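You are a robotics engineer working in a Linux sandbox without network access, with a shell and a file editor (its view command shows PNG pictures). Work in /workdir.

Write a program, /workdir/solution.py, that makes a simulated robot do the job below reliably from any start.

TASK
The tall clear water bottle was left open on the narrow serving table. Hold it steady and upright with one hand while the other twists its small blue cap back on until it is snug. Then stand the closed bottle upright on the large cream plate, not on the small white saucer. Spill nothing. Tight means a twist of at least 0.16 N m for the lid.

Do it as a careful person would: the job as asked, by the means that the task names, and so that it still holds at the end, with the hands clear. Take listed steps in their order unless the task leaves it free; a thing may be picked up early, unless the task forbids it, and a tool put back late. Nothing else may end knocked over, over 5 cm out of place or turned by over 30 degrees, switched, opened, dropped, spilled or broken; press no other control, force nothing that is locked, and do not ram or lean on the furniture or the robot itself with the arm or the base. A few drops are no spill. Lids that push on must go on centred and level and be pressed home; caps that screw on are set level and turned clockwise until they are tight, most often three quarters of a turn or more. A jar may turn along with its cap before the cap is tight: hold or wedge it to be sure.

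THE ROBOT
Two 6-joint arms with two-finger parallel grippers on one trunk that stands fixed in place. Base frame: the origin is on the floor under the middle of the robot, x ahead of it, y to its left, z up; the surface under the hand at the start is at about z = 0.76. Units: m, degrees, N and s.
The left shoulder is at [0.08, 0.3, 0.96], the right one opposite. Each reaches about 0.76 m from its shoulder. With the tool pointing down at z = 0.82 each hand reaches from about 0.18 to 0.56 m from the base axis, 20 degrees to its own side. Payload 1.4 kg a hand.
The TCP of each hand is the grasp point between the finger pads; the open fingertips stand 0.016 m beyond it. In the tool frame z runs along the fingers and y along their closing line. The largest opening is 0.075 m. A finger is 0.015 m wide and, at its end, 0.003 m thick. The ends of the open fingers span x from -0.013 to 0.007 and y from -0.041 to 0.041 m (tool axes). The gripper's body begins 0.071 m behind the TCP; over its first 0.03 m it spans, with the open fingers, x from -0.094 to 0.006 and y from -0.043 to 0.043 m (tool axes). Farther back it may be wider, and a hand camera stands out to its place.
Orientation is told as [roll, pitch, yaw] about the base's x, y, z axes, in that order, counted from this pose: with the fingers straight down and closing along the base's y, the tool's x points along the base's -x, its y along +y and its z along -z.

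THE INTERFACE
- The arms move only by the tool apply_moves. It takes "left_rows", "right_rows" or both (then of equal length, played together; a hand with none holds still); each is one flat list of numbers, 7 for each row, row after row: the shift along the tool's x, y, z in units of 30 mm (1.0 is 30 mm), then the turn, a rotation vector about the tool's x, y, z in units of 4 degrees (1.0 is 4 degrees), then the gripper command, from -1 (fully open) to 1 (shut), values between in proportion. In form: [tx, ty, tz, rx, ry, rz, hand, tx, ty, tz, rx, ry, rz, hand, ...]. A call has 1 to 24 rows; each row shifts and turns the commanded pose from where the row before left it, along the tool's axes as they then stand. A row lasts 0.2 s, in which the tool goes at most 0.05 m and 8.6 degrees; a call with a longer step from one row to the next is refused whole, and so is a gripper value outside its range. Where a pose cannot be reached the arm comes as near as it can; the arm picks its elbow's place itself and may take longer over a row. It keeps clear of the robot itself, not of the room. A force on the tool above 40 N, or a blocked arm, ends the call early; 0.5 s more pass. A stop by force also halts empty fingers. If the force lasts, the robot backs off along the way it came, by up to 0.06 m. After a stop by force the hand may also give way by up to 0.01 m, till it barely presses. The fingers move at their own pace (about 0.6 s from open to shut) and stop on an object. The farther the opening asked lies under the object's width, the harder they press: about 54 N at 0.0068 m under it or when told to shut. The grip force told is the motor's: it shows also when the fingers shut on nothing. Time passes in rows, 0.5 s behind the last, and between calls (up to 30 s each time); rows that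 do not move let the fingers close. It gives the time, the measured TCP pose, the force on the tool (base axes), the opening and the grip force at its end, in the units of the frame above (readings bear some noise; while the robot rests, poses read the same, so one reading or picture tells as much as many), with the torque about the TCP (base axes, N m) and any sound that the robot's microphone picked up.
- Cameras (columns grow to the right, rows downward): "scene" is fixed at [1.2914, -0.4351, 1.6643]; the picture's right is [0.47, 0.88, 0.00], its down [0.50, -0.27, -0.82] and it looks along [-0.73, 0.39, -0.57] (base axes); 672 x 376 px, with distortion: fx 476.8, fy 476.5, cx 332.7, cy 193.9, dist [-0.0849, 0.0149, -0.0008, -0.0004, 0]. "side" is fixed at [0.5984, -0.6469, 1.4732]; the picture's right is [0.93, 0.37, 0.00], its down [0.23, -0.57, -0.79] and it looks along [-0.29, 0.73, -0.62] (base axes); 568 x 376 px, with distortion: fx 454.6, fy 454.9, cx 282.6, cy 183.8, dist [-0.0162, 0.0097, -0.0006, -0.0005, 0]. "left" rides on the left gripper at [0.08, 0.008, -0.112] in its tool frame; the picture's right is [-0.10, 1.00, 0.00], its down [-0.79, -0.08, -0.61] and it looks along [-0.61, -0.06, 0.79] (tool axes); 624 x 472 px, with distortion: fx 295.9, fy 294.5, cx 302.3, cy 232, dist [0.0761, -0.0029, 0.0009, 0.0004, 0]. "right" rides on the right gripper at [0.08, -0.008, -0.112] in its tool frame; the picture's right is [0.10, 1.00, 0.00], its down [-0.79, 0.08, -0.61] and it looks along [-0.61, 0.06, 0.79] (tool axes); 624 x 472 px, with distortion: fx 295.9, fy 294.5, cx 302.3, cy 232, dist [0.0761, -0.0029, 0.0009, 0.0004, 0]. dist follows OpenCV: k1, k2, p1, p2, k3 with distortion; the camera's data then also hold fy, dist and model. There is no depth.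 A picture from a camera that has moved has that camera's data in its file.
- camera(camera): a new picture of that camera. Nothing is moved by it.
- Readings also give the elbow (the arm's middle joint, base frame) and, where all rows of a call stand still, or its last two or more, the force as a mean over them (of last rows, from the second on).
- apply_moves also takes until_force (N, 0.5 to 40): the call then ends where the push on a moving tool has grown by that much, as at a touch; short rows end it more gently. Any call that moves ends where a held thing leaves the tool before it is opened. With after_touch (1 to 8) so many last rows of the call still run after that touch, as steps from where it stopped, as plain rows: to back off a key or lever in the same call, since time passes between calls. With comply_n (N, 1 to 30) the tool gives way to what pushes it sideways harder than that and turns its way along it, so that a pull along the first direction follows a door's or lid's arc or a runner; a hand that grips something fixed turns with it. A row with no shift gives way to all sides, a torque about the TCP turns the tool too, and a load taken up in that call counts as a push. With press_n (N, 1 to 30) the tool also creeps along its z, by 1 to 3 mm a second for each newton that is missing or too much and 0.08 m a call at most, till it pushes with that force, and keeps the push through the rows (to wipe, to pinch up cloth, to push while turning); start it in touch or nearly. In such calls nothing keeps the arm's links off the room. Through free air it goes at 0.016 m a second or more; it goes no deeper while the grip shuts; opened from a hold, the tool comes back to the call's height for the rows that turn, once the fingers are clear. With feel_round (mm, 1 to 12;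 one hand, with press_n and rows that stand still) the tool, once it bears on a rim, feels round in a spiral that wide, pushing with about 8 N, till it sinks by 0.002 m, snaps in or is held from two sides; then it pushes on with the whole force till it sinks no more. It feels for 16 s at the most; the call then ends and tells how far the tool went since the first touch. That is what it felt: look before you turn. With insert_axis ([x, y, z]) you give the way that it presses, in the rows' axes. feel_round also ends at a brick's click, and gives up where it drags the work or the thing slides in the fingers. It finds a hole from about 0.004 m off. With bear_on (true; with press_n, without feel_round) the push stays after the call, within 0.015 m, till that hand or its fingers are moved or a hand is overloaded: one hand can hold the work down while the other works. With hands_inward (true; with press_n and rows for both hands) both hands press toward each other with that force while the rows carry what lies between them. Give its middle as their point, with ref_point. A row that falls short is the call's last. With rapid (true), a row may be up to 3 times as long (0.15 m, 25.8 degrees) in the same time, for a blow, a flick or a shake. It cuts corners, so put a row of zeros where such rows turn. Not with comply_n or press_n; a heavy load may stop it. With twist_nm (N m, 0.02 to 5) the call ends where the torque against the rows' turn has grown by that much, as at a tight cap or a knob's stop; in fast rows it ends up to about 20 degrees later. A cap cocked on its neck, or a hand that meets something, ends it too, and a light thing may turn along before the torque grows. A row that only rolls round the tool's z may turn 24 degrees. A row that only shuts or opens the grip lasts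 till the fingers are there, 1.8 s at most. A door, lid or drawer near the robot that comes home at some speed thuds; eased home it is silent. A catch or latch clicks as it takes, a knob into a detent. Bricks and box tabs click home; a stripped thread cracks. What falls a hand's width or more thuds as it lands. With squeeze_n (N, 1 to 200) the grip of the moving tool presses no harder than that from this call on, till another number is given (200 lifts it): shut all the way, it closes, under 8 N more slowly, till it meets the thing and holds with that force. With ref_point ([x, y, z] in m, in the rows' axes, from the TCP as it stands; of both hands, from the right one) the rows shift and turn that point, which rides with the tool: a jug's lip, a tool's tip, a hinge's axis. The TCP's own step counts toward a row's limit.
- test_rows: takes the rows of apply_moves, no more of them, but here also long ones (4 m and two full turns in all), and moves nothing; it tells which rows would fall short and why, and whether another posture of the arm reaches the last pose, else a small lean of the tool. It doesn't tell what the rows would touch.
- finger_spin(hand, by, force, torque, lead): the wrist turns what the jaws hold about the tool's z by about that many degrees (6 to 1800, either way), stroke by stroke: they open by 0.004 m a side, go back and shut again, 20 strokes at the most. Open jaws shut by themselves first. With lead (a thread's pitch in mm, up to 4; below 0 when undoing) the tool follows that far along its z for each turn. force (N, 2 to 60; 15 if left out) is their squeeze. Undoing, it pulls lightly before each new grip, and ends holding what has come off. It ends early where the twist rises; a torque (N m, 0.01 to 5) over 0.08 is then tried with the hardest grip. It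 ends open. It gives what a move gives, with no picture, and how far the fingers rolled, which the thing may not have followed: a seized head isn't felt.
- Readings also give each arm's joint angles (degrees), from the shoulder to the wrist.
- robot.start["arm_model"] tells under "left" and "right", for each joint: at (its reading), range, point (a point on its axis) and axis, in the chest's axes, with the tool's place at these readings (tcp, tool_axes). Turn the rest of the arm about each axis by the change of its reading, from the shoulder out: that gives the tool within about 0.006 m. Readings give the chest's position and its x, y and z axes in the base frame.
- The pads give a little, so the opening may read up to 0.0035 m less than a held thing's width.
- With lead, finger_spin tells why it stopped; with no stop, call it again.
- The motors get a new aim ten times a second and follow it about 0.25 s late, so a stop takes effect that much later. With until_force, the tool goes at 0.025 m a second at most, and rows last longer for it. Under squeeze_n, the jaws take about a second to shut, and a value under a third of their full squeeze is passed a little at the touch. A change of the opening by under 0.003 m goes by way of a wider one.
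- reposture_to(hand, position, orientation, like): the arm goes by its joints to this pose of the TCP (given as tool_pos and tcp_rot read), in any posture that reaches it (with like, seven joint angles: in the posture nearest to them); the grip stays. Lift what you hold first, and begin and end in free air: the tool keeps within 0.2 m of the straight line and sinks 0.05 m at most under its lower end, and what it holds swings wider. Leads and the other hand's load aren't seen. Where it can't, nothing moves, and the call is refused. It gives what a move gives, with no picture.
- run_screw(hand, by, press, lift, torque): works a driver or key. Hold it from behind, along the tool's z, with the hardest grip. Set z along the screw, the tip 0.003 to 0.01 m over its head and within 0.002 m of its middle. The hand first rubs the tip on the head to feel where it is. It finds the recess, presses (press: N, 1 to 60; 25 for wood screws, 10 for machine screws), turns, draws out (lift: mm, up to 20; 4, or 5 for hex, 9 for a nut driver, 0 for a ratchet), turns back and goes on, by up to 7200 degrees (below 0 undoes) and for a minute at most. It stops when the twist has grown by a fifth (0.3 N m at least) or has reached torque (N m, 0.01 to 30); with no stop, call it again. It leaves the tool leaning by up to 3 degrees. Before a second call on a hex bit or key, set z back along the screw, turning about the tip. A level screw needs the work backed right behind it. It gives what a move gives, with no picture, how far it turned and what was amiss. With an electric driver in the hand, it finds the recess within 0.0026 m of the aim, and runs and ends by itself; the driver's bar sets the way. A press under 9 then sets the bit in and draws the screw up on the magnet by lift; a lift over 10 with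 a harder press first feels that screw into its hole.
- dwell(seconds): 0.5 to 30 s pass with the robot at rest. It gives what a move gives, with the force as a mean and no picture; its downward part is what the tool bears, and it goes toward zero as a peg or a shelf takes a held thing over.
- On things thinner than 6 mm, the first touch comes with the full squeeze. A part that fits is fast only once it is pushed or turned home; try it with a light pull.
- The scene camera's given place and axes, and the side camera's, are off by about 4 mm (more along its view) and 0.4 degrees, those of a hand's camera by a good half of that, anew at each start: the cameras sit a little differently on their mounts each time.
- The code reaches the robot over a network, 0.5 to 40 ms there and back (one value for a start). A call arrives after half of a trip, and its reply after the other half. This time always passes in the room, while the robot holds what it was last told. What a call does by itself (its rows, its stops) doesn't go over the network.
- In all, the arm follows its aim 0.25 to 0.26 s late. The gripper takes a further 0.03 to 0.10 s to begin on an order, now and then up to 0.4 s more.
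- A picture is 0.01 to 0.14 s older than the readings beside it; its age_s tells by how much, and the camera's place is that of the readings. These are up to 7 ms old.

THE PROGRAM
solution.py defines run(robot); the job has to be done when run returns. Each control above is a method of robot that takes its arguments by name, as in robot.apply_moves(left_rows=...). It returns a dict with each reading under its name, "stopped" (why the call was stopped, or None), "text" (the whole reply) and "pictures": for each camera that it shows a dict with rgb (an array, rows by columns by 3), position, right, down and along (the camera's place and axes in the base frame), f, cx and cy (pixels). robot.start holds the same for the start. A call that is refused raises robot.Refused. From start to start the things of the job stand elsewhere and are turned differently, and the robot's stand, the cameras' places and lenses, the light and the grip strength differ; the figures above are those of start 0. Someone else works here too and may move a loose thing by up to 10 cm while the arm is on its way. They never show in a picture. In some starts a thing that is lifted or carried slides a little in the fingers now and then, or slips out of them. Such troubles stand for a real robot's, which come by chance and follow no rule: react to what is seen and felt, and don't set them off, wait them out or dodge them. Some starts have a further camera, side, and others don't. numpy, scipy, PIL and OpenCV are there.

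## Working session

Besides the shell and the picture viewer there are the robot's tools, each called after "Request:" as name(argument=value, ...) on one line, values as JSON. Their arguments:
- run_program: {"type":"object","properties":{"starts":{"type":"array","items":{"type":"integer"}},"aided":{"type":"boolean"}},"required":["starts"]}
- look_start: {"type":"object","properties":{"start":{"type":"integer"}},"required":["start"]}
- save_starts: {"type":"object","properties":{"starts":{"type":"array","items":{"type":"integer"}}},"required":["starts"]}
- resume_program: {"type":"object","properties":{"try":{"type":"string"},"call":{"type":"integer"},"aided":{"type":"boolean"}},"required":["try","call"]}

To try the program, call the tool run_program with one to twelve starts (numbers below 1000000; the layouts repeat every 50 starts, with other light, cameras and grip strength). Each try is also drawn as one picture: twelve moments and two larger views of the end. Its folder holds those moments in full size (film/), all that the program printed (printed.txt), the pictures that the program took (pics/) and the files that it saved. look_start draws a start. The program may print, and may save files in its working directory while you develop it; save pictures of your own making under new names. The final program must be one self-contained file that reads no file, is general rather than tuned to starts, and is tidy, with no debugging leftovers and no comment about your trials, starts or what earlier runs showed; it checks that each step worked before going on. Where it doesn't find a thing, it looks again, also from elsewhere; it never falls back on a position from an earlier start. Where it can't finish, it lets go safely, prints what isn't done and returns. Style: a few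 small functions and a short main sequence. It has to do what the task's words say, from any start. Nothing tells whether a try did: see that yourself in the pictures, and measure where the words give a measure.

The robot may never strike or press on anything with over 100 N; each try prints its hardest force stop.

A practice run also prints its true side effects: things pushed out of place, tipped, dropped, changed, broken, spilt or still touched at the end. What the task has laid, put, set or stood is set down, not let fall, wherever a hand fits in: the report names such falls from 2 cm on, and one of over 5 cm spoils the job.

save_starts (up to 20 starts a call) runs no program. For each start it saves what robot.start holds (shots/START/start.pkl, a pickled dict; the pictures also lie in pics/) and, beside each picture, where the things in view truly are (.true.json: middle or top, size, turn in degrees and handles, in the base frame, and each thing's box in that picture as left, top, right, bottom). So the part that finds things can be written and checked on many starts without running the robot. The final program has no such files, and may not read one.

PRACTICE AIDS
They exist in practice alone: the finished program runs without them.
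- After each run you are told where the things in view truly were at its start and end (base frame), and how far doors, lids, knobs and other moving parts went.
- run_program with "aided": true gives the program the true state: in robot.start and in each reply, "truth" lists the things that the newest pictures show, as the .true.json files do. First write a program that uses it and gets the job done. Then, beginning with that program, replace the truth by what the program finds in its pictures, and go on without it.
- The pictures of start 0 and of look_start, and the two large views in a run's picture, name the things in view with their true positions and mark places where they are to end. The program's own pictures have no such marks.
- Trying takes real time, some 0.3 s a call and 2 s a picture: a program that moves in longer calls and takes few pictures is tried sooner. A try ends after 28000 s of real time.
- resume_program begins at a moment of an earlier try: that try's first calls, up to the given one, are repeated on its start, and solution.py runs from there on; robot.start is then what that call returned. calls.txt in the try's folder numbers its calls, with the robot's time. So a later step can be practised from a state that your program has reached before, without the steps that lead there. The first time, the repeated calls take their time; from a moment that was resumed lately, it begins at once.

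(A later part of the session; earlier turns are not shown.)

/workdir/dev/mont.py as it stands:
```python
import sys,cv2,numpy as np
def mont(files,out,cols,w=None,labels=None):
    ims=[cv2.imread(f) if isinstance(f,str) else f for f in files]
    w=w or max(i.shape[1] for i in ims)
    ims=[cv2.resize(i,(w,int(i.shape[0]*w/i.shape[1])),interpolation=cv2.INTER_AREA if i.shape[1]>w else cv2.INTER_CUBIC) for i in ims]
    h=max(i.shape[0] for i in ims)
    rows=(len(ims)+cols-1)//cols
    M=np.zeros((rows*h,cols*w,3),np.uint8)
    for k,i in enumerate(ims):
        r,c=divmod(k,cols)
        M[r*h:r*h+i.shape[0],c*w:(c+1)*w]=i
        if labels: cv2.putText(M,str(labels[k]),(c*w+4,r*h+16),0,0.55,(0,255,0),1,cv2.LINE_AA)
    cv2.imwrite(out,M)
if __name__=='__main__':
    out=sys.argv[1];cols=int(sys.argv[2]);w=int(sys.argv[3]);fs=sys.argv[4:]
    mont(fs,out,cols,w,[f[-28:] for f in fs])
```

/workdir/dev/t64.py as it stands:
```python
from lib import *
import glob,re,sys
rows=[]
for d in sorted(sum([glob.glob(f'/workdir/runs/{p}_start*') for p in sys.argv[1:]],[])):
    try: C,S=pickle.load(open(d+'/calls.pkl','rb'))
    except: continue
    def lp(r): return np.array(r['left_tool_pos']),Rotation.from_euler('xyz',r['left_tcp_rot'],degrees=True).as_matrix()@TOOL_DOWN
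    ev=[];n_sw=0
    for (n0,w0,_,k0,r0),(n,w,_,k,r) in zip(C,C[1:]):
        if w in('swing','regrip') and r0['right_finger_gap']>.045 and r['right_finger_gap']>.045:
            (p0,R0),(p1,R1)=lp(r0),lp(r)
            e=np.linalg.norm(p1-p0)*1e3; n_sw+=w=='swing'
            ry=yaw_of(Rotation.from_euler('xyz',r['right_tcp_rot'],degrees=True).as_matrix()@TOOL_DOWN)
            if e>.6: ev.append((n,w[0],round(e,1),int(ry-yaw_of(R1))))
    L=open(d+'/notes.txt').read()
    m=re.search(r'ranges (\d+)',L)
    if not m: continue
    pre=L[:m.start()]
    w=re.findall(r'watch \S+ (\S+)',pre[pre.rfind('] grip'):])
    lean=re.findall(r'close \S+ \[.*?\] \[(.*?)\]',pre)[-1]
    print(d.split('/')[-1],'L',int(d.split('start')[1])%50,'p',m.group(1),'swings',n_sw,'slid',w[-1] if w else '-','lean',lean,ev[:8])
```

```bash
cd /workdir/dev; cat p3_job.py
```

```text
# ---------------------------------------------------------------- finding

STATIONS = [("right", 45, 62), ("right", 10, 70), ("right", -25, 72), ("left", -45, 60), ("left", 0, 72),
            ("left", 45, 84), ("left", 90, 84), ("left", 20, 62), ("left", -25, 84),
            ("right", -45, 62), ("right", -10, 60), ("right", 25, 84)]


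def park(arm, yaw=None, pitch=70):
    """Raise the hand above everything and draw it in; there its reading shows what it is commanded to."""
    if arm.aim[2] < 1.02:
        arm.move(arm.aim + 0.03 * UP, arm.aim_rot, speed=0.08)
        arm.move(at_height(arm.aim, 1.05), facing(yaw_of(arm.aim_rot), min(65, pitch_of(arm.aim_rot) + 25)))
    yaw = {"left": 0, "right": -20}[arm.name] if yaw is None else yaw
    arm.move(arm.polar(0.25, yaw, 1.08), facing(yaw, pitch), speed=0.24)
    if np.linalg.norm(arm.aim - arm.pos) > 0.009 or np.linalg.norm(angles(arm.aim_rot @ arm.rot.T)) > 2:
        note('RESYNC',arm.name,mm(arm.aim-arm.pos),show=True) #D
        arm.aim, arm.aim_rot = arm.pos, arm.rot
        arm.move(arm.goal)


def survey(arms, things):
    """Look over the table with the given arms, from one station after another, until the things are found."""
    views = fixed_views(arms[0].robot)
    stations = [(arm, yaw, pitch) for name, yaw, pitch in STATIONS for arm in arms if arm.name == name]
    for count, (arm, yaw, pitch) in enumerate(stations, 1):
        park(arm, yaw, pitch)
        views.append(arm.look())
        if count >= 2 * len(arms) + 1:
            places = [locate(views, thing) for thing in things]
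            if all(place is not None for place in places):
                for arm in arms:
                    park(arm)
                return places
    raise Trouble("not everything was found on the table")


def table_spots(bottle, cap, plate):
    """Free places that must be on the table, since they lie between things that stand on it."""
    shares = np.linspace(0, 1, 16)
    ends = [plate + 0.06 * heading(yaw) for yaw in range(0, 360, 45)]
    spots = [(1 - a) * (bottle + b * (cap - bottle)) + a * end for a in shares for b in shares[:12:2] for end in ends]
    return [spot for spot in np.unique(np.round(spots, 2), axis=0) if apart(spot, plate) > 0.16]


def best_spot(spots, cost, allowed=lambda spot: True):
    spot = next((spot for spot in sorted(spots, key=cost) if allowed(spot)), None)
    if spot is None:
        raise Trouble("no free place is within reach")
    return spot


# ---------------------------------------------------------------- the bottle

GRIP_HEIGHT, GRIP_PITCH, STAND_OFF = 0.089, 17, 0.11
BOTTLE_HEIGHT, BOTTLE_WEIGHT, PLATE_FLOOR = 0.213, 4.4, TABLE + 0.007


def side_yaws(arm, foot, back):
    """The headings, best first, for holding a bottle at this place with room before the trunk to come from so far back."""
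    grip = at_height(foot, TABLE + GRIP_HEIGHT)
    for offset in (0, 15, -15, 30, -30, 45, -45, 60, -60):
        yaw = arm.bearing(foot) + offset
        way, rot = heading(yaw), facing(yaw, GRIP_PITCH)
        heel = grip - (back + 0.12) * way
        if apart(heel, arm.base) > 0.19 and (heel[0] > 0.215 or abs(heel[1]) > 0.3) and all(
                arm.reaches(p, rot) for p in (grip + 0.05 * UP + 0.015 * way, grip - back * way, grip - back * way + 0.04 * UP)):
            yield yaw


def side_yaw(arm, foot, back):
    return next(side_yaws(arm, foot, back), None)


def side_grip(pose, yaw, back):
    """The tool pose that is square to the bottle and so far short of holding it."""
    tilt = Rotation.align_vectors(axis_of(pose), UP)[0].as_matrix()
    return pose[:3] + tilt @ (GRIP_HEIGHT * UP - back * heading(yaw)), tilt @ facing(yaw, GRIP_PITCH)


def holds_bottle(arm):
    """Whether the fingers are on the bottle's body, about where they first gripped it."""
    return arm.grip > 0 and 0.057 < arm.gap < 0.068 and arm.grip_height < arm.first_height + 0.02


def face_bottle(arm, foot):
    """Hold the hand high before the bottle, following it if it stands elsewhere. Returns its foot and the heading to it."""
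    for _ in range(3):
        yaws = list(side_yaws(arm, foot, STAND_OFF))[:3]
        if not yaws:
            raise Trouble("the bottle is out of reach")
        yaw = yaws[arm.missed_grips % len(yaws)]
        arm.move(at_height(foot - 1.3 * STAND_OFF * heading(yaw), 1.02), facing(yaw, 55))
        seen = locate([arm.look()] + fixed_views(arm.robot), bottle_from_afar, near=foot)
        note('hover',arm.name,seen if seen is None else mm(seen-foot),SPY.tr(),show=bool(seen is None or apart(seen,foot)>.045)) #D
        if seen is None or apart(seen, foot) < 0.045:
            return foot, yaw
        foot = seen
    raise Trouble("the bottle is not where it was seen")


def take_bottle(arm, place):
    """Close in on the bottle from the side, steering by the hand's camera, and grip it. Returns where it was seen from afar."""
    arm.fingers(-1)
    foot, yaw = face_bottle(arm, place)
    arm.missed_grips += 1
    arm.move(at_height(foot - 1.15 * STAND_OFF * heading(yaw), TABLE + GRIP_HEIGHT + 0.04), facing(yaw, GRIP_PITCH + 5))
    pose, score = fit(arm.look(), bottle_close, np.r_[foot, 0, 0], 0.05, 0.05, 0.045, 7, count=5000)
    note('first',score,mm(pose[:3]-foot),np.degrees(pose[3:]).round(1),SPY.tr()) #D
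    for back in (0.085, 0.055, 0.055, 0.055):
        if score < 0.5:
            break
        arm.reach(*side_grip(pose, yaw, back), speed=0.08)
        before, (pose, score) = pose, fit(arm.look(), bottle_close, pose, 0.015, 0.02, 0.015, 4)
        note('close',score,mm(pose[:3]-foot),np.degrees(pose[3:]).round(1),SPY.tr()) #D
        if back < 0.06 and score >= 0.5 and abs((pose - before)[:3] @ heading(yaw + 90)) < 0.002:
            arm.reach(*side_grip(pose, yaw, 0.03), speed=0.05)
            arm.reach(*side_grip(pose, yaw, 0), speed=0.05)
            note('before',SPY.tr()) #D
            arm.fingers(1, squeeze_n=40)
            arm.first_height = arm.grip_height = arm.pos[2] - TABLE
            note('grip',arm.gap*1e3,mm(arm.pos),SPY.tr()) #D
            if holds_bottle(arm):
                arm.missed_grips = 0
                return foot
            break
    let_go(arm)
    raise Trouble("the bottle was not gripped")


def let_go(arm):
    """Stand the bottle if it hangs, open the hand and draw it back."""
    if arm.load:
        set_down(arm)
    arm.fingers(-1)
    arm.move(arm.aim - 0.075 * heading(yaw_of(arm.aim_rot)) + 0.005 * UP, arm.aim_rot, speed=0.06)


def watch_grip(arm):
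    """See by its label whether the bottle has slid down in the fingers, and note how high it is held now."""
    if arm.gap < 0.057:
        return
    axis, slid = arm.rot @ facing(0, GRIP_PITCH)[2], arm.grip_height - arm.first_height
    guess = np.r_[arm.pos - (GRIP_HEIGHT + slid + 0.019) * axis, axis[:2] / axis[2]]
    pose, score = fit(arm.look(), bottle_close, guess, 0.006, 0.014, 0.027, 5, count=1200)
    seen = (arm.pos - pose[:3]) @ axis_of(pose) - GRIP_HEIGHT
    note('watch',score,m1(seen),m1(slid),'true',m1(arm.pos[2]-arm.first_height-(truth('b')[2]-.1065)),show=bool(score<.5 or seen>slid+.008)) #D
    if score > 0.45 and seen > slid + 0.008:
        arm.grip_height = arm.first_height + seen


def carry(arm, spot, onto_plate=False):
    """Bring the held bottle to hang low over a spot, in short steps, watching the grip after each."""
    yaw = side_yaw(arm, spot, 0.075)
    if yaw is None:
        raise Trouble("the place for the bottle is out of reach")
    rot, weight, stop = turn((yaw - yaw_of(arm.goal_rot)) * UP) @ arm.goal_rot, BOTTLE_WEIGHT, None
    for _ in range(40):
        height, gap = TABLE + arm.grip_height + (0.04 if onto_plate else 0.025), arm.gap
        length, degrees, along = arm.arc(at_height(arm.goal, height), arm.goal_rot, at_height(spot, height), rot)
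        hanging = arm.load and arm.goal[2] > height - 0.001
        if hanging and length < 0.001:
            return
        share = 1 / np.ceil(max(length / 0.045, degrees / 12)) if hanging else 0
        stop = arm.bear([along(0), along(share)] if stop else [along(share)], weight)
        note('carry',round(share,2),weight,mm(arm.pos-arm.goal),'lag',mm(arm.aim-arm.pos),arm.gap*1e3,SPY.tr()) #D
        if arm.pos[2] > height + 0.022 or arm.gap < gap - 0.004:
            catch_slip(arm, *along(share / 2), on_rim=onto_plate and 0.04 < apart(arm.pos, spot) < 0.14)
        elif not stop:
            weight = np.clip(weight + 40 * (height - 0.005 - arm.pos[2]), 3.8, 5.8)
            watch_grip(arm)
    raise Trouble("the bottle did not get to its place")


def spot_on_plate(arm, plate):
    """The place nearest to the plate's middle at which the arm can stand the bottle."""
    spots = [plate] + [plate + radius * heading(yaw) for radius in (0.012, 0.025) for yaw in range(0, 360, 45)]
    return best_spot(spots, lambda spot: apart(spot, plate), lambda spot: side_yaw(arm, spot, 0.075) is not None)


def catch_slip(arm, pos, rot, on_rim):
    """The bottle has slid down and stands near a pose. Give it up for a new grip, unless it is safer to keep hold."""
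    arm.slips += 1
    if arm.gap < 0.018:
        arm.bear([(arm.pos + 0.02 * UP, arm.rot)], 0)
    else:
        unload(arm, at_height(pos, arm.pos[2] - 0.005), rot)
    arm.grip_height = arm.pos[2] - TABLE
    note('SLID',mm(arm.grip_height-arm.first_height),arm.gap*1e3,SPY.tr(),show=True) #D
    if arm.gap < 0.018 or (arm.slips < 5 and not on_rim and side_yaw(arm, pos, STAND_OFF) is not None):
        raise Trouble("the bottle slipped in the hand")


def unload(arm, pos, rot):
    """Go down to a pose, and lower still until the bottle stands and no longer pulls the hand down."""
    for _ in range(4):
        if not arm.bear([(pos, rot)], 0) and arm.pos[2] > pos[2]:
            return
        pos = at_height(pos, min(pos[2], arm.pos[2] - 0.005))


def set_down(arm, level=TABLE):
    """Stand the bottle on what is under it."""
    unload(arm, at_height(arm.goal, level + arm.grip_height - 0.003), arm.goal_rot)
    arm.grip_height = arm.pos[2] - level
    note('set down',mm(arm.pos-arm.goal),mm(arm.grip_height-arm.first_height),arm.gap*1e3,SPY.tr()) #D


# ---------------------------------------------------------------- the cap

PINCH, FINGERTIP = np.array([-0.002, 0, 0.010]), np.array([0.007, 0, 0.016])
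SEAT_DEPTH, RING_DEPTH, OVER_BOTTLE, TIGHT = 0.0065, 0.014, 0.27, 0.42


def steepest(arm, point, flattest=42):
    """The steepest pitch at which the hand reaches a point."""
    return next((pitch for pitch in range(90, flattest, -4) if arm.reaches(point, facing(arm.bearing(point), pitch), 2)), flattest)


def pinch(foot, rot, clearance):
    """Where the tool is when its pads are beside a cap and its tips so far above the cap's lower rim."""
    return at_height(foot - rot @ PINCH, foot[2] + clearance - (rot @ FINGERTIP)[2])


def holds_cap(arm):
    return arm.grip > 0 and 0.026 < arm.gap < 0.036


def find_cap(arm, guess, window):
    """The foot of the lying cap. As it lies level on the table, it also tells how the arm misreads height and slant."""
    pose, score = fit(arm.look(), cap_lying, np.r_[guess, 0, 0], window, window, min(window, 0.04), 6, int(1500 + 70000 * window))
    note('cap',score,mm(pose[:3]-guess),np.degrees(pose[3:]).round(1),round(pitch_of(arm.rot)),SPY.tr()) #D
    if score < 0.65:
        raise Trouble("the cap is not where it was seen")
    arm.table, arm.slant = pose[2], pose[3:] @ heading(arm.bearing(pose))[:2]
    return pose[:3]


def point_at_cap(arm, foot, distance, bottle):
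    """Point the hand at the cap from a distance, at the steepest pitch that also serves over the bottle."""
    yaw, beyond = arm.bearing(foot), bottle + 0.015 * heading(arm.bearing(bottle))
    points = foot + 0.015 * (UP + heading(yaw)), foot + 0.06 * UP, at_height(beyond, foot[2] + OVER_BOTTLE - 0.003)
    arm.pitch = min(steepest(arm, point) for point in points)
    rot = facing(yaw, arm.pitch)
    arm.move(foot - distance * rot[:, 2], rot)


def seek_cap(arm, place, bottle):
    """Look for the cap at its place, then short of it and beyond it. Returns its foot."""
    arm.fingers(-1)
    for ahead in (0, -0.08, 0.06):
        guess = place + ahead * heading(arm.bearing(place))
        point_at_cap(arm, guess, 0.14, bottle)
        with suppress(Trouble):
            return find_cap(arm, guess, 0.08)
    raise Trouble("the cap is not found near its place")


def take_cap(arm, foot, bottle):
    """Come down on the cap, steering by the hand's camera; pinch and lift it."""
    point_at_cap(arm, foot, 0.08, bottle)
    note('cap hover',arm.pitch) #D
    foot, rot = find_cap(arm, foot, 0.04), arm.goal_rot
    for clearance in (0.027, 0.016, 0.016, 0.016):
        arm.reach(pinch(foot, rot, clearance), speed=0.1)
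        before, foot = foot, find_cap(arm, foot, 0.02)
        if clearance < 0.02 and np.linalg.norm(foot - before) < 0.005:
            break
    arm.reach(pinch(foot, rot, 0.003), speed=0.04)
    arm.glide(arm.aim - 0.006 * UP, arm.aim_rot, speed=0.02)
    note('cap low',mm(arm.pos-pinch(foot, rot, 0)),SPY.tr()) #D
    arm.picked_at = arm.aim, arm.aim_rot
    arm.fingers(1, squeeze_n=20)
    note('cap grip',arm.gap*1e3,SPY.tr()) #D
    arm.move(arm.goal + 0.04 * UP, speed=0.06)
    if not holds_cap(arm):
        raise Trouble("the cap was not gripped")


def put_cap_back(arm):
    """Lay the held cap down where it was picked up."""
    pos, rot = arm.picked_at
    arm.move(at_height(pos, arm.table + OVER_BOTTLE), rot)
    arm.reach(pos + 0.04 * UP)
    arm.move(pos, speed=0.03)
    arm.fingers(-1)


def find_cap_in_hand(arm, view):
    """The middle of the held cap's lower rim, in the tool's axes."""
    guess = arm.pos - pinch(np.zeros(3), arm.rot, 0.004)
    pose, score = fit(view, cap_held, np.r_[guess, 0, 0], 0.004, 0.006, 0.007)
    note('in hand',score,m1(pose[:3]-guess),SPY.tr()) #D
    if score < 0.4 or not holds_cap(arm):
        raise Trouble("the cap slipped in the hand")
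    return arm.rot.T @ (pose[:3] - arm.pos)


def find_mouth(view, thing, guess, sideways, up):
    pose, score = fit(view, thing, np.r_[guess, 0, 0], sideways, sideways, up, count=int(600 + 100000 * sideways))
    note(thing.__name__,score,m1(pose[:3]-guess)) #D
    if score < 0.5:
        raise Trouble("the bottle's neck is not where it should be")
    return pose[:3]


def find_neck(arm, bottle):
    """Hold the cap high over the bottle, at one place after another, until the neck is in view. Returns the mouth."""
    rot, guess = facing(yaw := arm.bearing(bottle), arm.pitch), at_height(bottle, arm.table + BOTTLE_HEIGHT)
    for shift in [0] + [0.035 * heading(yaw + angle) for angle in (0, -90, 90, 180)]:
        arm.move(at_height(bottle - rot @ PINCH + shift, arm.table + OVER_BOTTLE), rot)
        pose, score = fit(arm.look(), neck_open, np.r_[guess, 0, 0], 0.04, 0.04, 0.016, count=5000)
        note('neck',score,m1(pose[:3]-guess),mm(arm.pos-arm.goal),SPY.tr(),show=bool(score<.7)) #D
        if score > 0.55:
< truncated 15 characters >urn pose[:3]
    raise Trouble("the bottle's neck is not found")


def hover(arm, mouth):
    """Bring the cap down to just over the mouth. Returns where it is held and the pose to command for landing."""
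    held = find_cap_in_hand(arm, arm.look())
    for height, window in ((0.028, 0.012), (0.014, 0.006)):
        arm.reach(mouth - arm.goal_rot @ held + height * UP, speed=0.06)
        view = arm.look()
        held, mouth = find_cap_in_hand(arm, view), find_mouth(view, neck_open, mouth, window, 0.7 * window)
    return held, arm.aim + mouth - arm.pos - arm.rot @ held


def land(arm, aim, rim):
    """Come down at a place until the cap is borne, always from the same side so that friction errs alike.
    Returns the height to aim at the next time."""
    top, stalls = aim + 0.012 * UP, 0
    corners = [arm.aim, at_height(arm.aim, top[2]), top + 0.01 * heading(arm.bearing(aim) + 135), top, aim]
    arm.play([(pos, arm.aim_rot) for a, b in zip(corners, corners[1:]) for pos in np.linspace(a, b, 4)[1:]])
    for _ in range(11):
        height = arm.pos[2]
        arm.glide(arm.aim - 0.004 * UP, arm.aim_rot, speed=0.025)
        stalls = stalls + 1 if height - arm.pos[2] < 0.0015 else 0
        if stalls >= (1 if arm.pos[2] < rim + 0.002 else 2):  # above the known rim, a single stall may be friction
            return arm.aim[2] + 0.004 * (stalls + 1)
    raise Trouble("the cap was lowered and met nothing")


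def next_offset(misses):
    """Given the seen offsets (ahead, aside) from the mouth at which the cap stayed on the rim, the likeliest one to fit."""
    grid = np.mgrid[-4:4.1:0.25, -3:3.1:0.25].reshape(2, -1).T / 1000

    def fits(offsets):
        return np.exp(-(np.linalg.norm(grid[:, None] - offsets, axis=2) / 0.0011) ** 4)

    odds = (4 + (((grid - [0.0007, 0]) / [0.0012, 0.0007]) ** 2).sum(1)) ** -3 * np.prod(1 - 0.9 * fits(misses), axis=1)
    return grid[np.argmax(fits(grid) @ odds)]


def seat_cap(arm, mouth):
    """Set the cap down on the mouth again and again, mending its place, until it sinks in. Returns the mouth."""
    held, aim = hover(arm, mouth)
    axes = turn(yaw_of(arm.goal_rot) * UP)[:, :2]
    aim, rim, misses = aim + axes @ [0.002, 0.001] + 0.004 * UP, 0, []
    while len(misses) < 30 and holds_cap(arm):
        height = land(arm, aim, rim)
        cap = arm.pos + arm.rot @ held
        if arm.pos[2] < rim - 0.004:
            note('SEATED after',len(misses),'want',m1(want),SPY.tr(),show=True) #D
            return find_mouth(arm.look(), neck_capped, cap + SEAT_DEPTH * UP, 0.004, 0.004)
        pose, score = fit(arm.look(), cap_on_rim, np.r_[cap, 0, 0], 0.004, 0.006, 0.007, 9, count=1500)
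        note('rest',score,'off',fmt(np.degrees(pose[3:])@axes[:2],1),'true',m1((truth('c')-truth('b'))@axes),'moved',m1(pose[:3]-cap),SPY.tr()) #D
        if score < 0.45:
            raise Trouble("the cap is not seen on the mouth")
        held, rim = arm.rot.T @ (pose[:3] - arm.pos), arm.pos[2]
        misses.append(np.degrees(pose[3:]) / 1000 @ axes[:2] - [RING_DEPTH * arm.slant, 0])
        aim = at_height(aim + axes @ np.clip(next_offset(misses) - misses[-1], -0.007, 0.007), height)
        want=next_offset(misses) #D
    raise Trouble("the cap did not go onto the neck")


def stroke_ends(arm, mouth, pitch, other_yaw):
    """The headings from and to which the hand can turn the cap, with the elbow well bent and clear of the other hand."""
    ends, least, most = [], other_yaw + min(60, 2 * (90 - pitch)), other_yaw + 115
    for step in (5, -5):
        yaw = middle = arm.bearing(mouth)
        while abs(yaw - middle) < 70 and (yaw < most if step > 0 else yaw > least) and arm.reaches(
                pinch(mouth, rot := facing(yaw + step, pitch), -0.008), rot, [3, 3, 8, 3, 3, 3]):
            yaw += step
        ends.append(yaw)
    return ends


def swing(arm, centre, degrees, sink=0.0, **options):
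    """Turn the hand about the upright line through a point."""
    shares = np.linspace(0, 1, int(abs(degrees) / 6.5) + 2)[1:]
    return arm.play([(centre + turn(s * degrees * UP) @ (arm.aim - centre) - s * sink * UP, turn(s * degrees * UP) @ arm.aim_rot)
                     for s in shares], **options)


def stroke(arm, mouth, end):
    """Turn the held cap clockwise up to a heading and let go of it. Returns the angle and the twist that stopped it."""
    begin = yaw_of(arm.rot)
    resisted = swing(arm, mouth, min(end - yaw_of(arm.aim_rot), 0), 0.002, twist_nm=0.22)
    ms=[arm.moment[2]] #D
    for _ in range(12 if resisted else 0):
        if arm.moment[2] < TIGHT and yaw_of(arm.aim_rot) > end - 5:
            swing(arm, mouth, -2)
            ms.append(arm.moment[2]) #D
    result = begin - yaw_of(arm.rot), arm.moment[2] if resisted else 0.0
    note('stroke',bool(resisted),result[0],fmt(ms,2),arm.gap*1e3,SPY.tr(),show=bool(result[1]>=TIGHT)) #D
    arm.glide(arm.pos, arm.rot)
    arm.fingers(-0.4)
    return result


def regrip(arm, mouth, yaw, pitch):
    """Turn the open hand back to a heading, above the other hand; centre it on the cap and pinch. Returns the mouth."""
    arm.glide(pinch(mouth, rot := facing(yaw_of(arm.rot), pitch), 0.004), rot, speed=0.06)
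    swing(arm, mouth, yaw - yaw_of(rot))
    rot = facing(yaw, pitch)
    for window in (0.018, 0.014, 0.008, 0.008):
        mouth = find_mouth(arm.look(), neck_capped, mouth, window, window)
        if np.linalg.norm(pinch(mouth, rot, -0.005) - arm.pos) < 0.002:
            break
        arm.reach(pinch(mouth, rot, -0.005), rot, speed=0.04)
    arm.fingers(1, squeeze_n=35)
    if not holds_cap(arm):
        raise Trouble("the cap was not gripped again")
    return arm.pos - pinch(np.zeros(3), arm.rot, -0.005)


# ---------------------------------------------------------------- the job

class Job:
    """The steps of the job, and what is known of its state."""

    def __init__(self, robot):
        self.robot, self.left, self.right = robot, Arm(robot, "left"), Arm(robot, "right")
        self.cap = self.plate = self.spots = self.mouth = self.stood = None
        self.turned, self.cap_tried, self.tight, self.done = 0.0, False, False, False

    def next_step(self):
        if self.stood is not None:
            return self.check_plate
        if not holds_bottle(self.left):
            return self.hold_bottle
        if self.tight:
            return self.stand_on_plate
        if self.mouth is not None:
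            return self.tighten_cap
        return self.put_cap_on if holds_cap(self.right) else self.fetch_cap

    def work_spot(self, bottle, allowed=lambda spot: True):
        """The place for the bottle at which the right hand turns best and still has room to pick up the cap."""
        left, right = self.left, self.right

        def room(spot):
            return (spot - right.base) @ heading(right.bearing(self.cap) + 90)

        def cost(spot):
            return (max(apart(spot, right.base), 0.36) + 0.1 * abs(apart(spot, left.base) - 0.5)
                    + 3 * max(0.14 - room(spot), 0) + 0.04 * (spot is not bottle))

        handy = [spot for spot in self.spots if 0.37 < apart(spot, left.base) < 0.64]
        return best_spot(handy + [bottle], cost, lambda spot: room(spot) > 0.1 and allowed(spot)
                         and (spot is bottle or side_yaw(left, spot, STAND_OFF) is not None))

    def look_round(self):
        """Find the things that the job still needs. Returns the bottle's place."""
        arms = [self.right, self.left]
        for arm in arms:
            park(arm)
        if self.mouth is not None or holds_cap(self.right):
            bottle, self.plate = survey(arms, [bottle_from_afar, plate_lying])
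        else:
            bottle, self.cap, self.plate = survey(arms, [bottle_from_afar, cap_lying, plate_lying])
            self.spots = table_spots(bottle, self.cap, self.plate)
        note('survey',mm((bottle-truth('b'))[:2]),mm((self.cap-truth('c'))[:2]),mm((self.plate-truth('p'))[:2])) #D
        return bottle

    def hold_bottle(self):
        """Get the bottle into the left hand; the right hand first passes it along if it stands out of reach."""
        left, right = self.left, self.right
        if left.grip > 0:
            bottle = at_height(left.goal, TABLE)
            if self.tight and apart(bottle, self.plate) < 0.04:
                return self.release()
            let_go(left)
        else:
            bottle = self.look_round()
        if side_yaw(left, bottle, STAND_OFF) is None and not holds_cap(right):
            spot = self.work_spot(bottle, lambda spot: spot is not bottle and side_yaw(right, spot, 0.075) is not None)
            bottle = take_bottle(right, bottle)
            try:
                carry(right, spot + at_height(right.goal - bottle, 0))
            finally:
                let_go(right)
            park(right)
            bottle = spot
        take_bottle(left, bottle)

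    def fetch_cap(self):
        """Bring the bottle to where it is out of the right hand's way and pick up the cap."""
        left, right, bottle = self.left, self.right, at_height(self.left.goal, TABLE)
        if self.cap_tried:
            self.cap, self.cap_tried = survey([right], [cap_lying])[0], False
        spot = self.work_spot(bottle)
        if apart(spot, bottle) > 0.015:
            carry(left, spot)
            return set_down(left)
        self.cap_tried = True
        foot = seek_cap(right, self.cap, bottle)
        if apart(foot, self.cap) > 0.04:
            self.cap, self.cap_tried = at_height(foot, TABLE), False
            note('cap elsewhere',mm((self.cap-truth('c'))[:2]),show=True) #D
            return park(right)
        take_cap(right, foot, bottle)

    def put_cap_on(self):
        """Lift the cap straight up, bring it across to the bottle and seat it."""
        right = self.right
        above = at_height(right.aim, right.table + OVER_BOTTLE)
        right.move(above, facing(right.bearing(above), min(right.pitch, steepest(right, above, 26))))
        self.mouth, self.turned = seat_cap(right, find_neck(right, self.left.pos)), 0.0

    def tighten_cap(self):
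        """Turn the seated cap stroke by stroke until the wrist feels that it is tight."""
        right, left_yaw = self.right, yaw_of(self.left.rot)
        ends = {pitch: stroke_ends(right, self.mouth, pitch, left_yaw) for pitch in range(90, 41, -6)}
        pitch = max(ends, key=lambda pitch: min(ends[pitch][0] - ends[pitch][1], 110) * (90 + pitch))
        note('ranges',pitch,np.round(ends[pitch]),left_yaw) #D
        if holds_cap(right):
            self.turned += stroke(right, self.mouth, stroke_ends(right, self.mouth, right.pitch, left_yaw)[1])[0]
        else:
            rot = facing(right.bearing(self.mouth), pitch)
            right.reach(pinch(self.mouth, rot, 0.04), rot)
            self.mouth = find_mouth(right.look(), neck_capped, self.mouth, 0.02, 0.015)
        while self.turned < 720:
            self.mouth = regrip(right, self.mouth, ends[pitch][0], pitch)
            angle, twist = stroke(right, self.mouth, ends[pitch][1])
            self.turned += max(angle, 10)
            if twist >= TIGHT and self.turned > 170:
                print(f"The cap is tight after {self.turned:.0f} degrees, with {twist:.2f} N m at the wrist.")
                self.tight = True
                return park(right)
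        raise Trouble("the cap does not get tight")

    def stand_on_plate(self):
        """Carry the bottle until it is seen to hang over the middle of the plate, and set it down."""
        left = self.left
        for _ in range(4):
            plate = locate(fixed_views(self.robot), plate_lying, self.plate, hidden=0.4)
            note('plate',plate if plate is None else mm((plate-truth('p'))[:2]),mm((truth('b')-truth('p'))[:2]),SPY.tr()) #D
            self.plate = self.plate if plate is None else plate
            spot = spot_on_plate(left, self.plate)
            if apart(left.goal, spot) < 0.015:
                break
            carry(left, spot, onto_plate=True)
        set_down(left, PLATE_FLOOR)
        self.release()

    def release(self):
        """Let go of the bottle on the plate and see that it stays standing."""
        left = self.left
        height = PLATE_FLOOR + left.first_height
        foot = at_height(left.pos, height - GRIP_HEIGHT)
        let_go(left)
        left.move(at_height(left.goal, height + 0.01))
        pose, score = fit(left.look(), bottle_close, np.r_[foot, 0, 0], 0.025, 0.025, 0.025, 7, count=4000)
        note('end',score,np.degrees(pose[3:]).round(1),mm((truth('b')-truth('p'))[:2]),SPY.tr(),show=True) #D
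        if score < 0.5:
            raise Trouble("the bottle is not seen standing on the plate")
        self.stood = at_height(pose, TABLE)

    def check_plate(self):
        """With the hands clear, see that the plate is still under the bottle."""
        park(self.left)
        plate = locate(fixed_views(self.robot), plate_lying, self.plate, hidden=0.4)
        self.plate = survey([self.left], [plate_lying])[0] if plate is None else plate
        bottle, self.stood = self.stood, None
        note('check',plate is None,mm((self.plate-truth('p'))[:2]),mm((bottle-truth('b'))[:2]),mm((bottle-self.plate)[:2]),show=True) #D
        if apart(bottle, self.plate) > 0.06:
            raise Trouble("the plate is not under the bottle")
        self.done = True

    def back_off(self):
        """After a step has failed, put down a bottle that still hangs and bring the right hand clear."""
        left, right = self.left, self.right
        if left.load:
            let_go(left)
            park(left)
        if self.mouth is not None and not self.tight:
            right.fingers(-0.4)
        if holds_cap(right):
            right.move(right.aim + 0.03 * UP, right.aim_rot, speed=0.06)
        else:
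            park(right)

    def leave(self):
        """Let go of whatever is still held and bring both hands clear."""
        if self.left.grip > 0:
            let_go(self.left)
        park(self.left)
        if holds_cap(self.right):
            attempt(lambda: put_cap_back(self.right))
        park(self.right)


def attempt(step):
    """Run a step and tell whether it worked."""
    try:
        step()
    except Exception as trouble:
        print("Trouble:", trouble)
        if not isinstance(trouble,Trouble): traceback.print_exc(file=sys.stdout) #D
        note('TROUBLE',trouble,SPY.tr()) #D
        return False
    return True


def run(robot):
    job, troubles = Job(robot), 0
    for _ in range(60):
        if not attempt(job.next_step()):
            troubles += 1
            attempt(job.back_off)
        if job.done or troubles == 16:
            break
    attempt(job.leave)
    fixed_views(robot);note('time',SPY.last['time'],show=True) #D
    if job.done:
        print("Done: the closed bottle stands on the plate.")
    else:
        print("Not done: standing the bottle on the plate" + ("." if job.tight else ", and tightening its cap."))
```

```bash
cd /workdir/dev; cat show.py; timeout 100 python show.py ../runs/064_start424 3 520 24 25 26 35 61 62; timeout 200 python t64.py 064
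```

```text
import sys,pickle; sys.path.insert(0,'/workdir/dev')
from mont import mont
run=sys.argv[1]; cols=int(sys.argv[2]); w=int(sys.argv[3]); sel=sys.argv[4:]
L=pickle.load(open(f'{run}/log.pkl','rb'))
idx=[i for i in range(len(L)) if not sel or str(i) in sel or L[i][0] in sel]
print([(i,L[i][0],L[i][1]) for i in range(len(L))])
mont([L[i][2]['pictures'][L[i][1]]['rgb'][:,:,::-1].copy() for i in idx],'/workdir/dev/o.png',cols,w,[f'{i} {L[i][0]} {L[i][1]}' for i in idx])
[(0, 'survey', 'scene'), (1, 'survey', 'side'), (2, 'survey', 'right'), (3, 'survey', 'right'), (4, 'survey', 'right'), (5, 'survey', 'left'), (6, 'survey', 'left'), (7, 'face_bottle', 'left'), (8, 'face_bottle', 'scene'), (9, 'face_bottle', 'side'), (10, 'take_bottle', 'left'), (11, 'take_bottle', 'left'), (12, 'take_bottle', 'left'), (13, 'watch_grip', 'left'), (14, 'watch_grip', 'left'), (15, 'watch_grip', 'left'), (16, 'watch_grip', 'left'), (17, 'face_bottle', 'left'), (18, 'face_bottle', 'scene'), (19, 'face_bottle', 'side'), (20, 'take_bottle', 'left'), (21, 'take_bottle', 'left'), (22, 'take_bottle', 'left'), (23, 'find_cap', 'right'), (24, 'find_cap', 'right'), (25, 'find_cap', 'right'), (26, 'find_cap', 'right'), (27, 'survey', 'scene'), (28, 'survey', 'side'), (29, 'survey', 'right'), (30, 'survey', 'right'), (31, 'survey', 'right'), (32, 'find_cap', 'right'), (33, 'find_cap', 'right'), (34, 'find_cap', 'right'), (35, 'find_cap', 'right'), (36, 'survey', 'scene'), (37, 'survey', 'side'), (38, 'survey', 'right'), (39, 'survey', 'right'), (40, 'survey', 'right'), (41, 'find_cap', 'right'), (42, 'find_cap', 'right'), (43, 'find_cap', 'right'), (44, 'find_cap', 'right'), (45, 'survey', 'scene'), (46, 'survey', 'side'), (47, 'survey', 'right'), (48, 'survey', 'right'), (49, 'survey', 'right'),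 (50, 'find_cap', 'right'), (51, 'find_cap', 'right'), (52, 'find_cap', 'right'), (53, 'find_cap', 'right'), (54, 'survey', 'scene'), (55, 'survey', 'side'), (56, 'survey', 'right'), (57, 'survey', 'right'), (58, 'survey', 'right'), (59, 'find_cap', 'right'), (60, 'find_cap', 'right'), (61, 'find_cap', 'right'), (62, 'find_cap', 'right'), (63, 'find_neck', 'right'), (64, 'hover', 'right'), (65, 'hover', 'right'), (66, 'hover', 'right'), (67, 'seat_cap', 'right'), (68, 'seat_cap', 'right'), (69, 'regrip', 'right'), (70, 'regrip', 'right'), (71, 'regrip', 'right'), (72, 'regrip', 'right'), (73, 'regrip', 'right'), (74, 'regrip', 'right'), (75, 'regrip', 'right'), (76, 'regrip', 'right'), (77, 'regrip', 'right'), (78, 'regrip', 'right'), (79, 'regrip', 'right'), (80, 'regrip', 'right'), (81, 'regrip', 'right'), (82, 'regrip', 'right'), (83, 'regrip', 'right'), (84, 'regrip', 'right'), (85, 'regrip', 'right'), (86, 'regrip', 'right'), (87, 'regrip', 'right'), (88, 'regrip', 'right'), (89, 'regrip', 'right'), (90, 'regrip', 'right'), (91, 'regrip', 'right'), (92, 'regrip', 'right'), (93, 'regrip', 'right'), (94, 'regrip', 'right'), (95, 'stand_on_plate', 'scene'), (96, 'stand_on_plate', 'side'), (97, 'watch_grip', 'left'), (98, 'watch_grip', 'left'), (99, 'watch_grip', 'left'), (100, 'watch_grip', 'left'), (101, 'watch_grip', 'left'), (102, 'watch_grip', 'left'), (103, 'watch_grip', 'left'), (104, 'watch_grip', 'left'), (105, 'watch_grip', 'left'), (106, 'watch_grip', 'left'), (107, 'stand_on_plate', 'scene'), (108, 'stand_on_plate', 'side'), (109, 'release', 'left'), (110, 'check_plate', 'scene'), (111, 'check_plate', 'side'), (112, 'run', 'scene'), (113, 'run', 'side')]
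064_start1101 L 1 p 84 swings 3 slid 1.9 lean -0.400,0.800 [(136, 'r', np.float64(1.9), 118), (137, 'r', np.float64(1.0), 119)]
064_start149 L 49 p 48 swings 5 slid - lean -3.100,3.600 []
064_start199 L 49 p 42 swings 5 slid - lean -4.100,3.900 []
064_start206 L 6 p 66 swings 4 slid -3.6 lean 3.800,-1.400 []
064_start403 L 3 p 84 swings 3 slid - lean -3.900,3.900 []
064_start424 L 24 p 42 swings 8 slid - lean 0.600,-1.900 []
064_start435 L 35 p 84 swings 3 slid - lean 0.500,5.600 []
064_start440 L 40 p 90 swings 2 slid - lean 0.300,-0.000 []
064_start463 L 13 p 42 swings 6 slid - lean -2.200,-1.200 []
064_start478 L 28 p 84 swings 3 slid - lean 0.600,0.100 []
064_start96 L 46 p 42 swings 6 slid -2.5 lean 4.000,-3.100 []
064_start99 L 49 p 42 swings 5 slid - lean -3.500,3.800 []
```

View /workdir/dev/o.png

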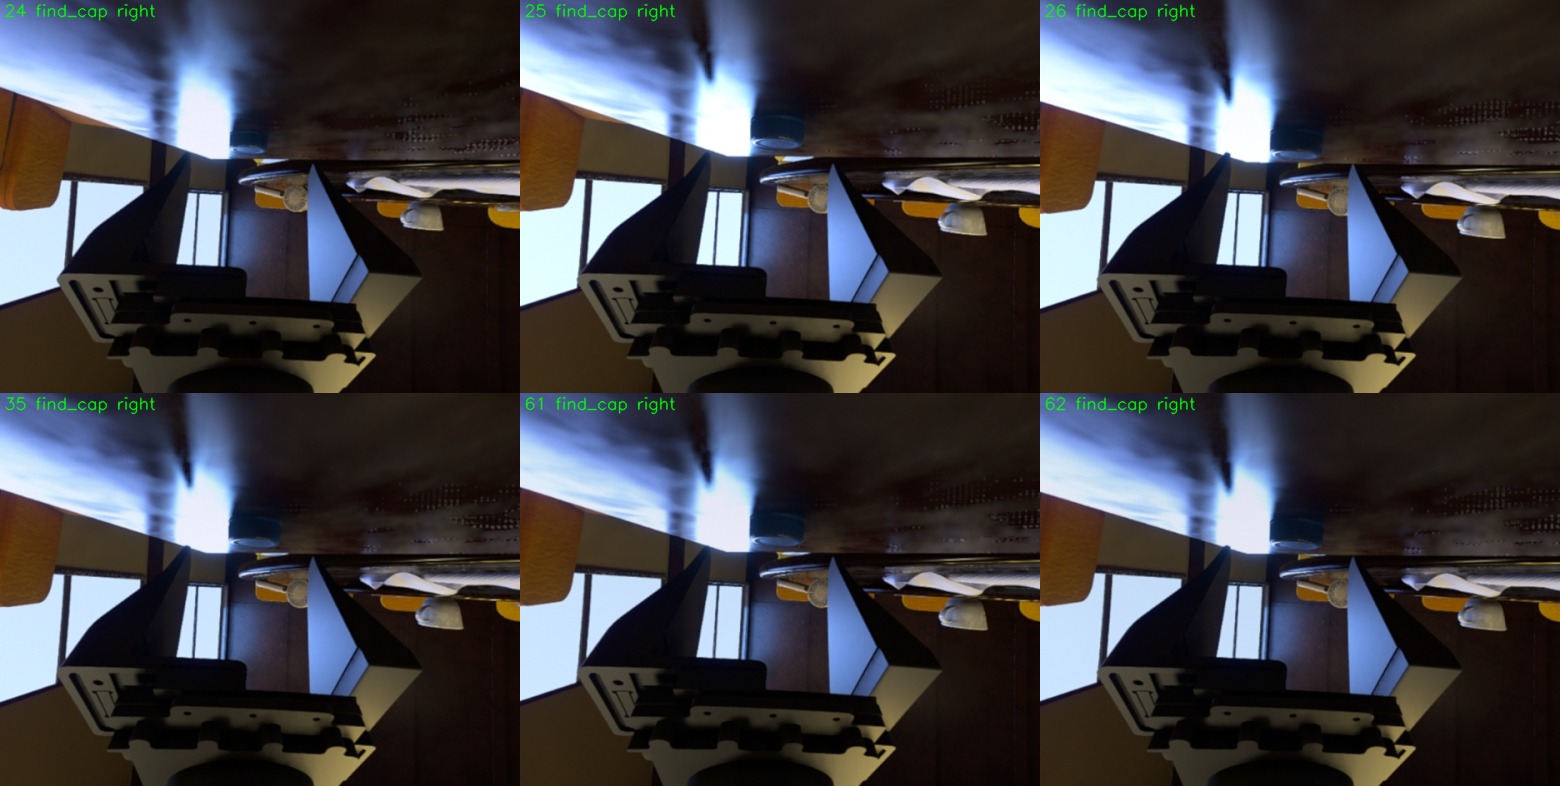

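```bash
cd /workdir/dev; cat lib.py; cat dbg.py; cat build.sh final.sh; cat x_moved.py; grep -h " cap 0" ../runs/06[1-4]*/notes.txt | awk '{print $4}' | sort -n | uniq -c
```

```text
import os
os.environ['OMP_NUM_THREADS']=os.environ['OPENBLAS_NUM_THREADS']='1'
import sys,pickle,glob,time; sys.path.insert(0,'/workdir/dev')
for f in ('p0_head','p1_arm','p2_see'): exec(compile(open(f'/workdir/dev/{f}.py').read(),f,'exec'))
from mont import mont
import geo
def fmt(v,n=3): return np.array2string(np.asarray(v,float),precision=n,suppress_small=True,floatmode='fixed',separator=',',max_line_width=200).replace(' ','')
class Rec(View):
    def match(s,c,*a,**k):
        s.curves.append(c); return View.match(s,c,*a,**k)
def curves(view,thing,pose):
    r=Rec(view.lens); r.curves=[]; thing(r,pose[None],1); return r.curves
def draw(view,items,box=None,S=2,gamma=.65,rad=1.5):
    im=cv2.resize(view.lens['rgb'][:,:,::-1].copy(),None,fx=S,fy=S,interpolation=cv2.INTER_CUBIC)
    im=(255*(im/255)**gamma).astype(np.uint8)
    for cs,col in items:
      for c in cs:
        for z in c.ravel():
            if abs(z)<5000: cv2.circle(im,(int(((z.real+.5)*S-.5)*16),int(((z.imag+.5)*S-.5)*16)),int(rad*16),col,-1,cv2.LINE_AA,4)
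    if box is not None:
        P=300*S;im=cv2.copyMakeBorder(im,P,P,P,P,0);b=[int(np.clip(x,-290,900))*S+P for x in box];im=im[b[1]:b[3],b[0]:b[2]]
    return im
def around(view,p,w,h=None):
    z=view.lathe(np.r_[p[:3],0,0][None],0,0,[0])[0,0];h=h or w;return (z.real-w,z.imag-h,z.real+w,z.imag+h)
def log(run): return pickle.load(open(glob.glob(f'/workdir/runs/{run}')[0]+'/log.pkl','rb'))
def runs(pat): return sorted((r.split('/')[-1] for r in glob.glob(f'/workdir/runs/{pat}')),key=lambda r:(r[:3],int(r.split('start')[1])))
NAME={'b':'water bottle','c':'lid','p':'side plate'}


# ======== development wrapper (not part of the final program)
import pickle, sys, traceback
def fmt(v,n=3): return np.array2string(np.asarray(v,float),precision=n,suppress_small=True,floatmode='fixed',separator=',',max_line_width=200).replace(' ','')
SPY=None
class Spy:
    def __init__(s,robot):
        s.robot=robot; s.start=robot.start; s.Refused=robot.Refused; s.log=[]; s.T={}; s.last=robot.start; s.n=0; s.calls=[]
        s.take(robot.start)
    def take(s,r):
        for t in r.get('truth') or []: s.T[t['name']]=t
    def who(s):
        f=sys._getframe(2);n=[]
        while f and len(n)<8:
            n.append(f.f_code.co_name);f=f.f_back
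        return [x for x in n if x not in('look','play','glide','move','reach','fingers','call','<listcomp>','<genexpr>','<lambda>','fixed_views')][0]
    def __getattr__(s,name):
        def call(*a,**k):
            r=getattr(s.robot,name)(*a,**k); s.take(r); s.n+=1; who=s.who()
            if name=='camera':
                r2=dict(r);r2['reply']={x:y for x,y in s.last.items() if x not in('pictures','arm_model')};r2['T']=dict(s.T);r2['n']=s.n
                s.log.append((who,k['camera'],r2))
            else:
                s.last=r; s.calls.append((s.n,who,name,k,{x:y for x,y in r.items() if x not in('pictures','text')}))
                t=[l for l in r['text'].split('\n') if not l.startswith(('left','right','chest','time','head','stops so','stopped in'))]
                t+=[l[:40] for l in r['text'].split('\n') if 'out of reach' in l]
                if r['stopped'] and 'torque grew' not in r['stopped']: t.append(r['stopped'][:70])
                if t: note('TEXT',who,[x[:60] for x in t],show=True)
            return r
        return call
    def tr(s):
        return ' '.join(f"{k}{mm(s.T[n]['centre'])}t{s.T[n].get('tilt')}"+(f"y{s.T[n].get('yaw'):.0f}" if k=='C' else '') for k,n in(('B','water bottle'),('C','lid')) if n in s.T)
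LOGF=open('notes.txt','w',buffering=1)
def note(*a,show=False):
  for f in [LOGF]+[sys.stdout]*show:
    print(f"[{SPY.n} p{len(SPY.log)-1}]",*[fmt(x) if isinstance(x,np.ndarray) else (round(float(x),2) if isinstance(x,(float,np.floating)) else x) for x in a],file=f)
def truth(name): return np.array(SPY.T.get({'b':'water bottle','c':'lid','p':'side plate'}[name],{'centre':[0,0,0]})['centre'])
def mm(v): return fmt(np.asarray(v)*1e3,0).replace('.','')
def m1(v): return fmt(np.asarray(v)*1e3,1)
real_run=run
def run(robot):
    global SPY
    SPY=Spy(robot)
    try: real_run(SPY)
    except Exception: traceback.print_exc(file=sys.stdout)
    finally:
        pickle.dump(SPY.log,open('log.pkl','wb')); pickle.dump((SPY.calls,{k:v for k,v in robot.start.items() if k!='pictures'}),open('calls.pkl','wb'))
#!/bin/sh
cd /workdir/dev; cat p0_head.py p1_arm.py p2_see.py p3_job.py $1 dbg.py > ../solution.py; python -c "import ast;ast.parse(open('/workdir/solution.py').read())"
#!/bin/sh
cd /workdir/dev; cat p0_head.py p1_arm.py p2_see.py p3_job.py | grep -v '#D$' > ../solution.py
python - <<'P'
import ast,builtins,re
src=open('/workdir/solution.py').read(); t=ast.parse(src)
names=[n for n in ast.walk(t) if isinstance(n,ast.Name)]
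stored={n.id for n in names if isinstance(n.ctx,ast.Store)}|{n.name for n in ast.walk(t) if isinstance(n,(ast.FunctionDef,ast.ClassDef,ast.ExceptHandler))}|{a.arg for a in ast.walk(t) if isinstance(a,ast.arg)}|{(a.asname or a.name) for a in ast.walk(t) if isinstance(a,ast.alias)}
print('undefined',{n.id for n in names if isinstance(n.ctx,ast.Load)}-stored-set(dir(builtins)))
print('used once',[s for s in stored if s and len(re.findall(r'\b'+s+r'\b',src))==1])
for f in ast.walk(t):
    if isinstance(f,ast.FunctionDef):
        N=[n for n in ast.walk(f) if isinstance(n,ast.Name)]
        u=({n.id for n in N if isinstance(n.ctx,ast.Store)}|{a.arg for a in f.args.args})-{n.id for n in N if isinstance(n.ctx,ast.Load)}-{'_','self'}
        if u: print('unused in',f.name,u)
print(len(src.splitlines()),'lines; longest',max(map(len,src.splitlines())))
P

NOSIDE=True
real_look=Job.look_round
def look_round(self):
    b=real_look(self)
    if not hasattr(self,'bent'):
        self.bent=True
        rng=np.random.default_rng(int(self.robot.start['pictures']['scene']['rgb'].sum())%100000)
        d=[rng.uniform(.04,.1)*heading(rng.uniform(0,360)) for _ in range(3)]
        note('FAKE',mm(d[0]),mm(d[1]),mm(d[2]),show=True)
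        self.cap=self.cap+d[1]; self.plate=self.plate+d[2]; self.fake=d
        b=b+d[0]
    return b
Job.look_round=look_round
run0=run
def run(robot):
    if NOSIDE: robot.start['pictures'].pop('side',None)
    run0(robot)
      1 0.17
      1 0.31
      1 0.33
      3 0.35
      2 0.38
      2 0.39
      3 0.4
      1 0.41
      1 0.42
      2 0.43
      3 0.45
      3 0.46
      1 0.47
      3 0.48
      2 0.51
      1 0.52
      3 0.54
      1 0.59
      2 0.64
      3 0.65
      1 0.66
      1 0.67
      2 0.68
      5 0.69
      5 0.7
      2 0.71
      2 0.72
      4 0.73
      1 0.77
      3 0.79
      2 0.8
      1 0.81
      5 0.86
      4 0.87
      1 0.88
      5 0.89
      6 0.9
      4 0.91
      2 0.92
      8 0.93
      4 0.94
     18 0.95
     47 0.96
     23 0.97
```

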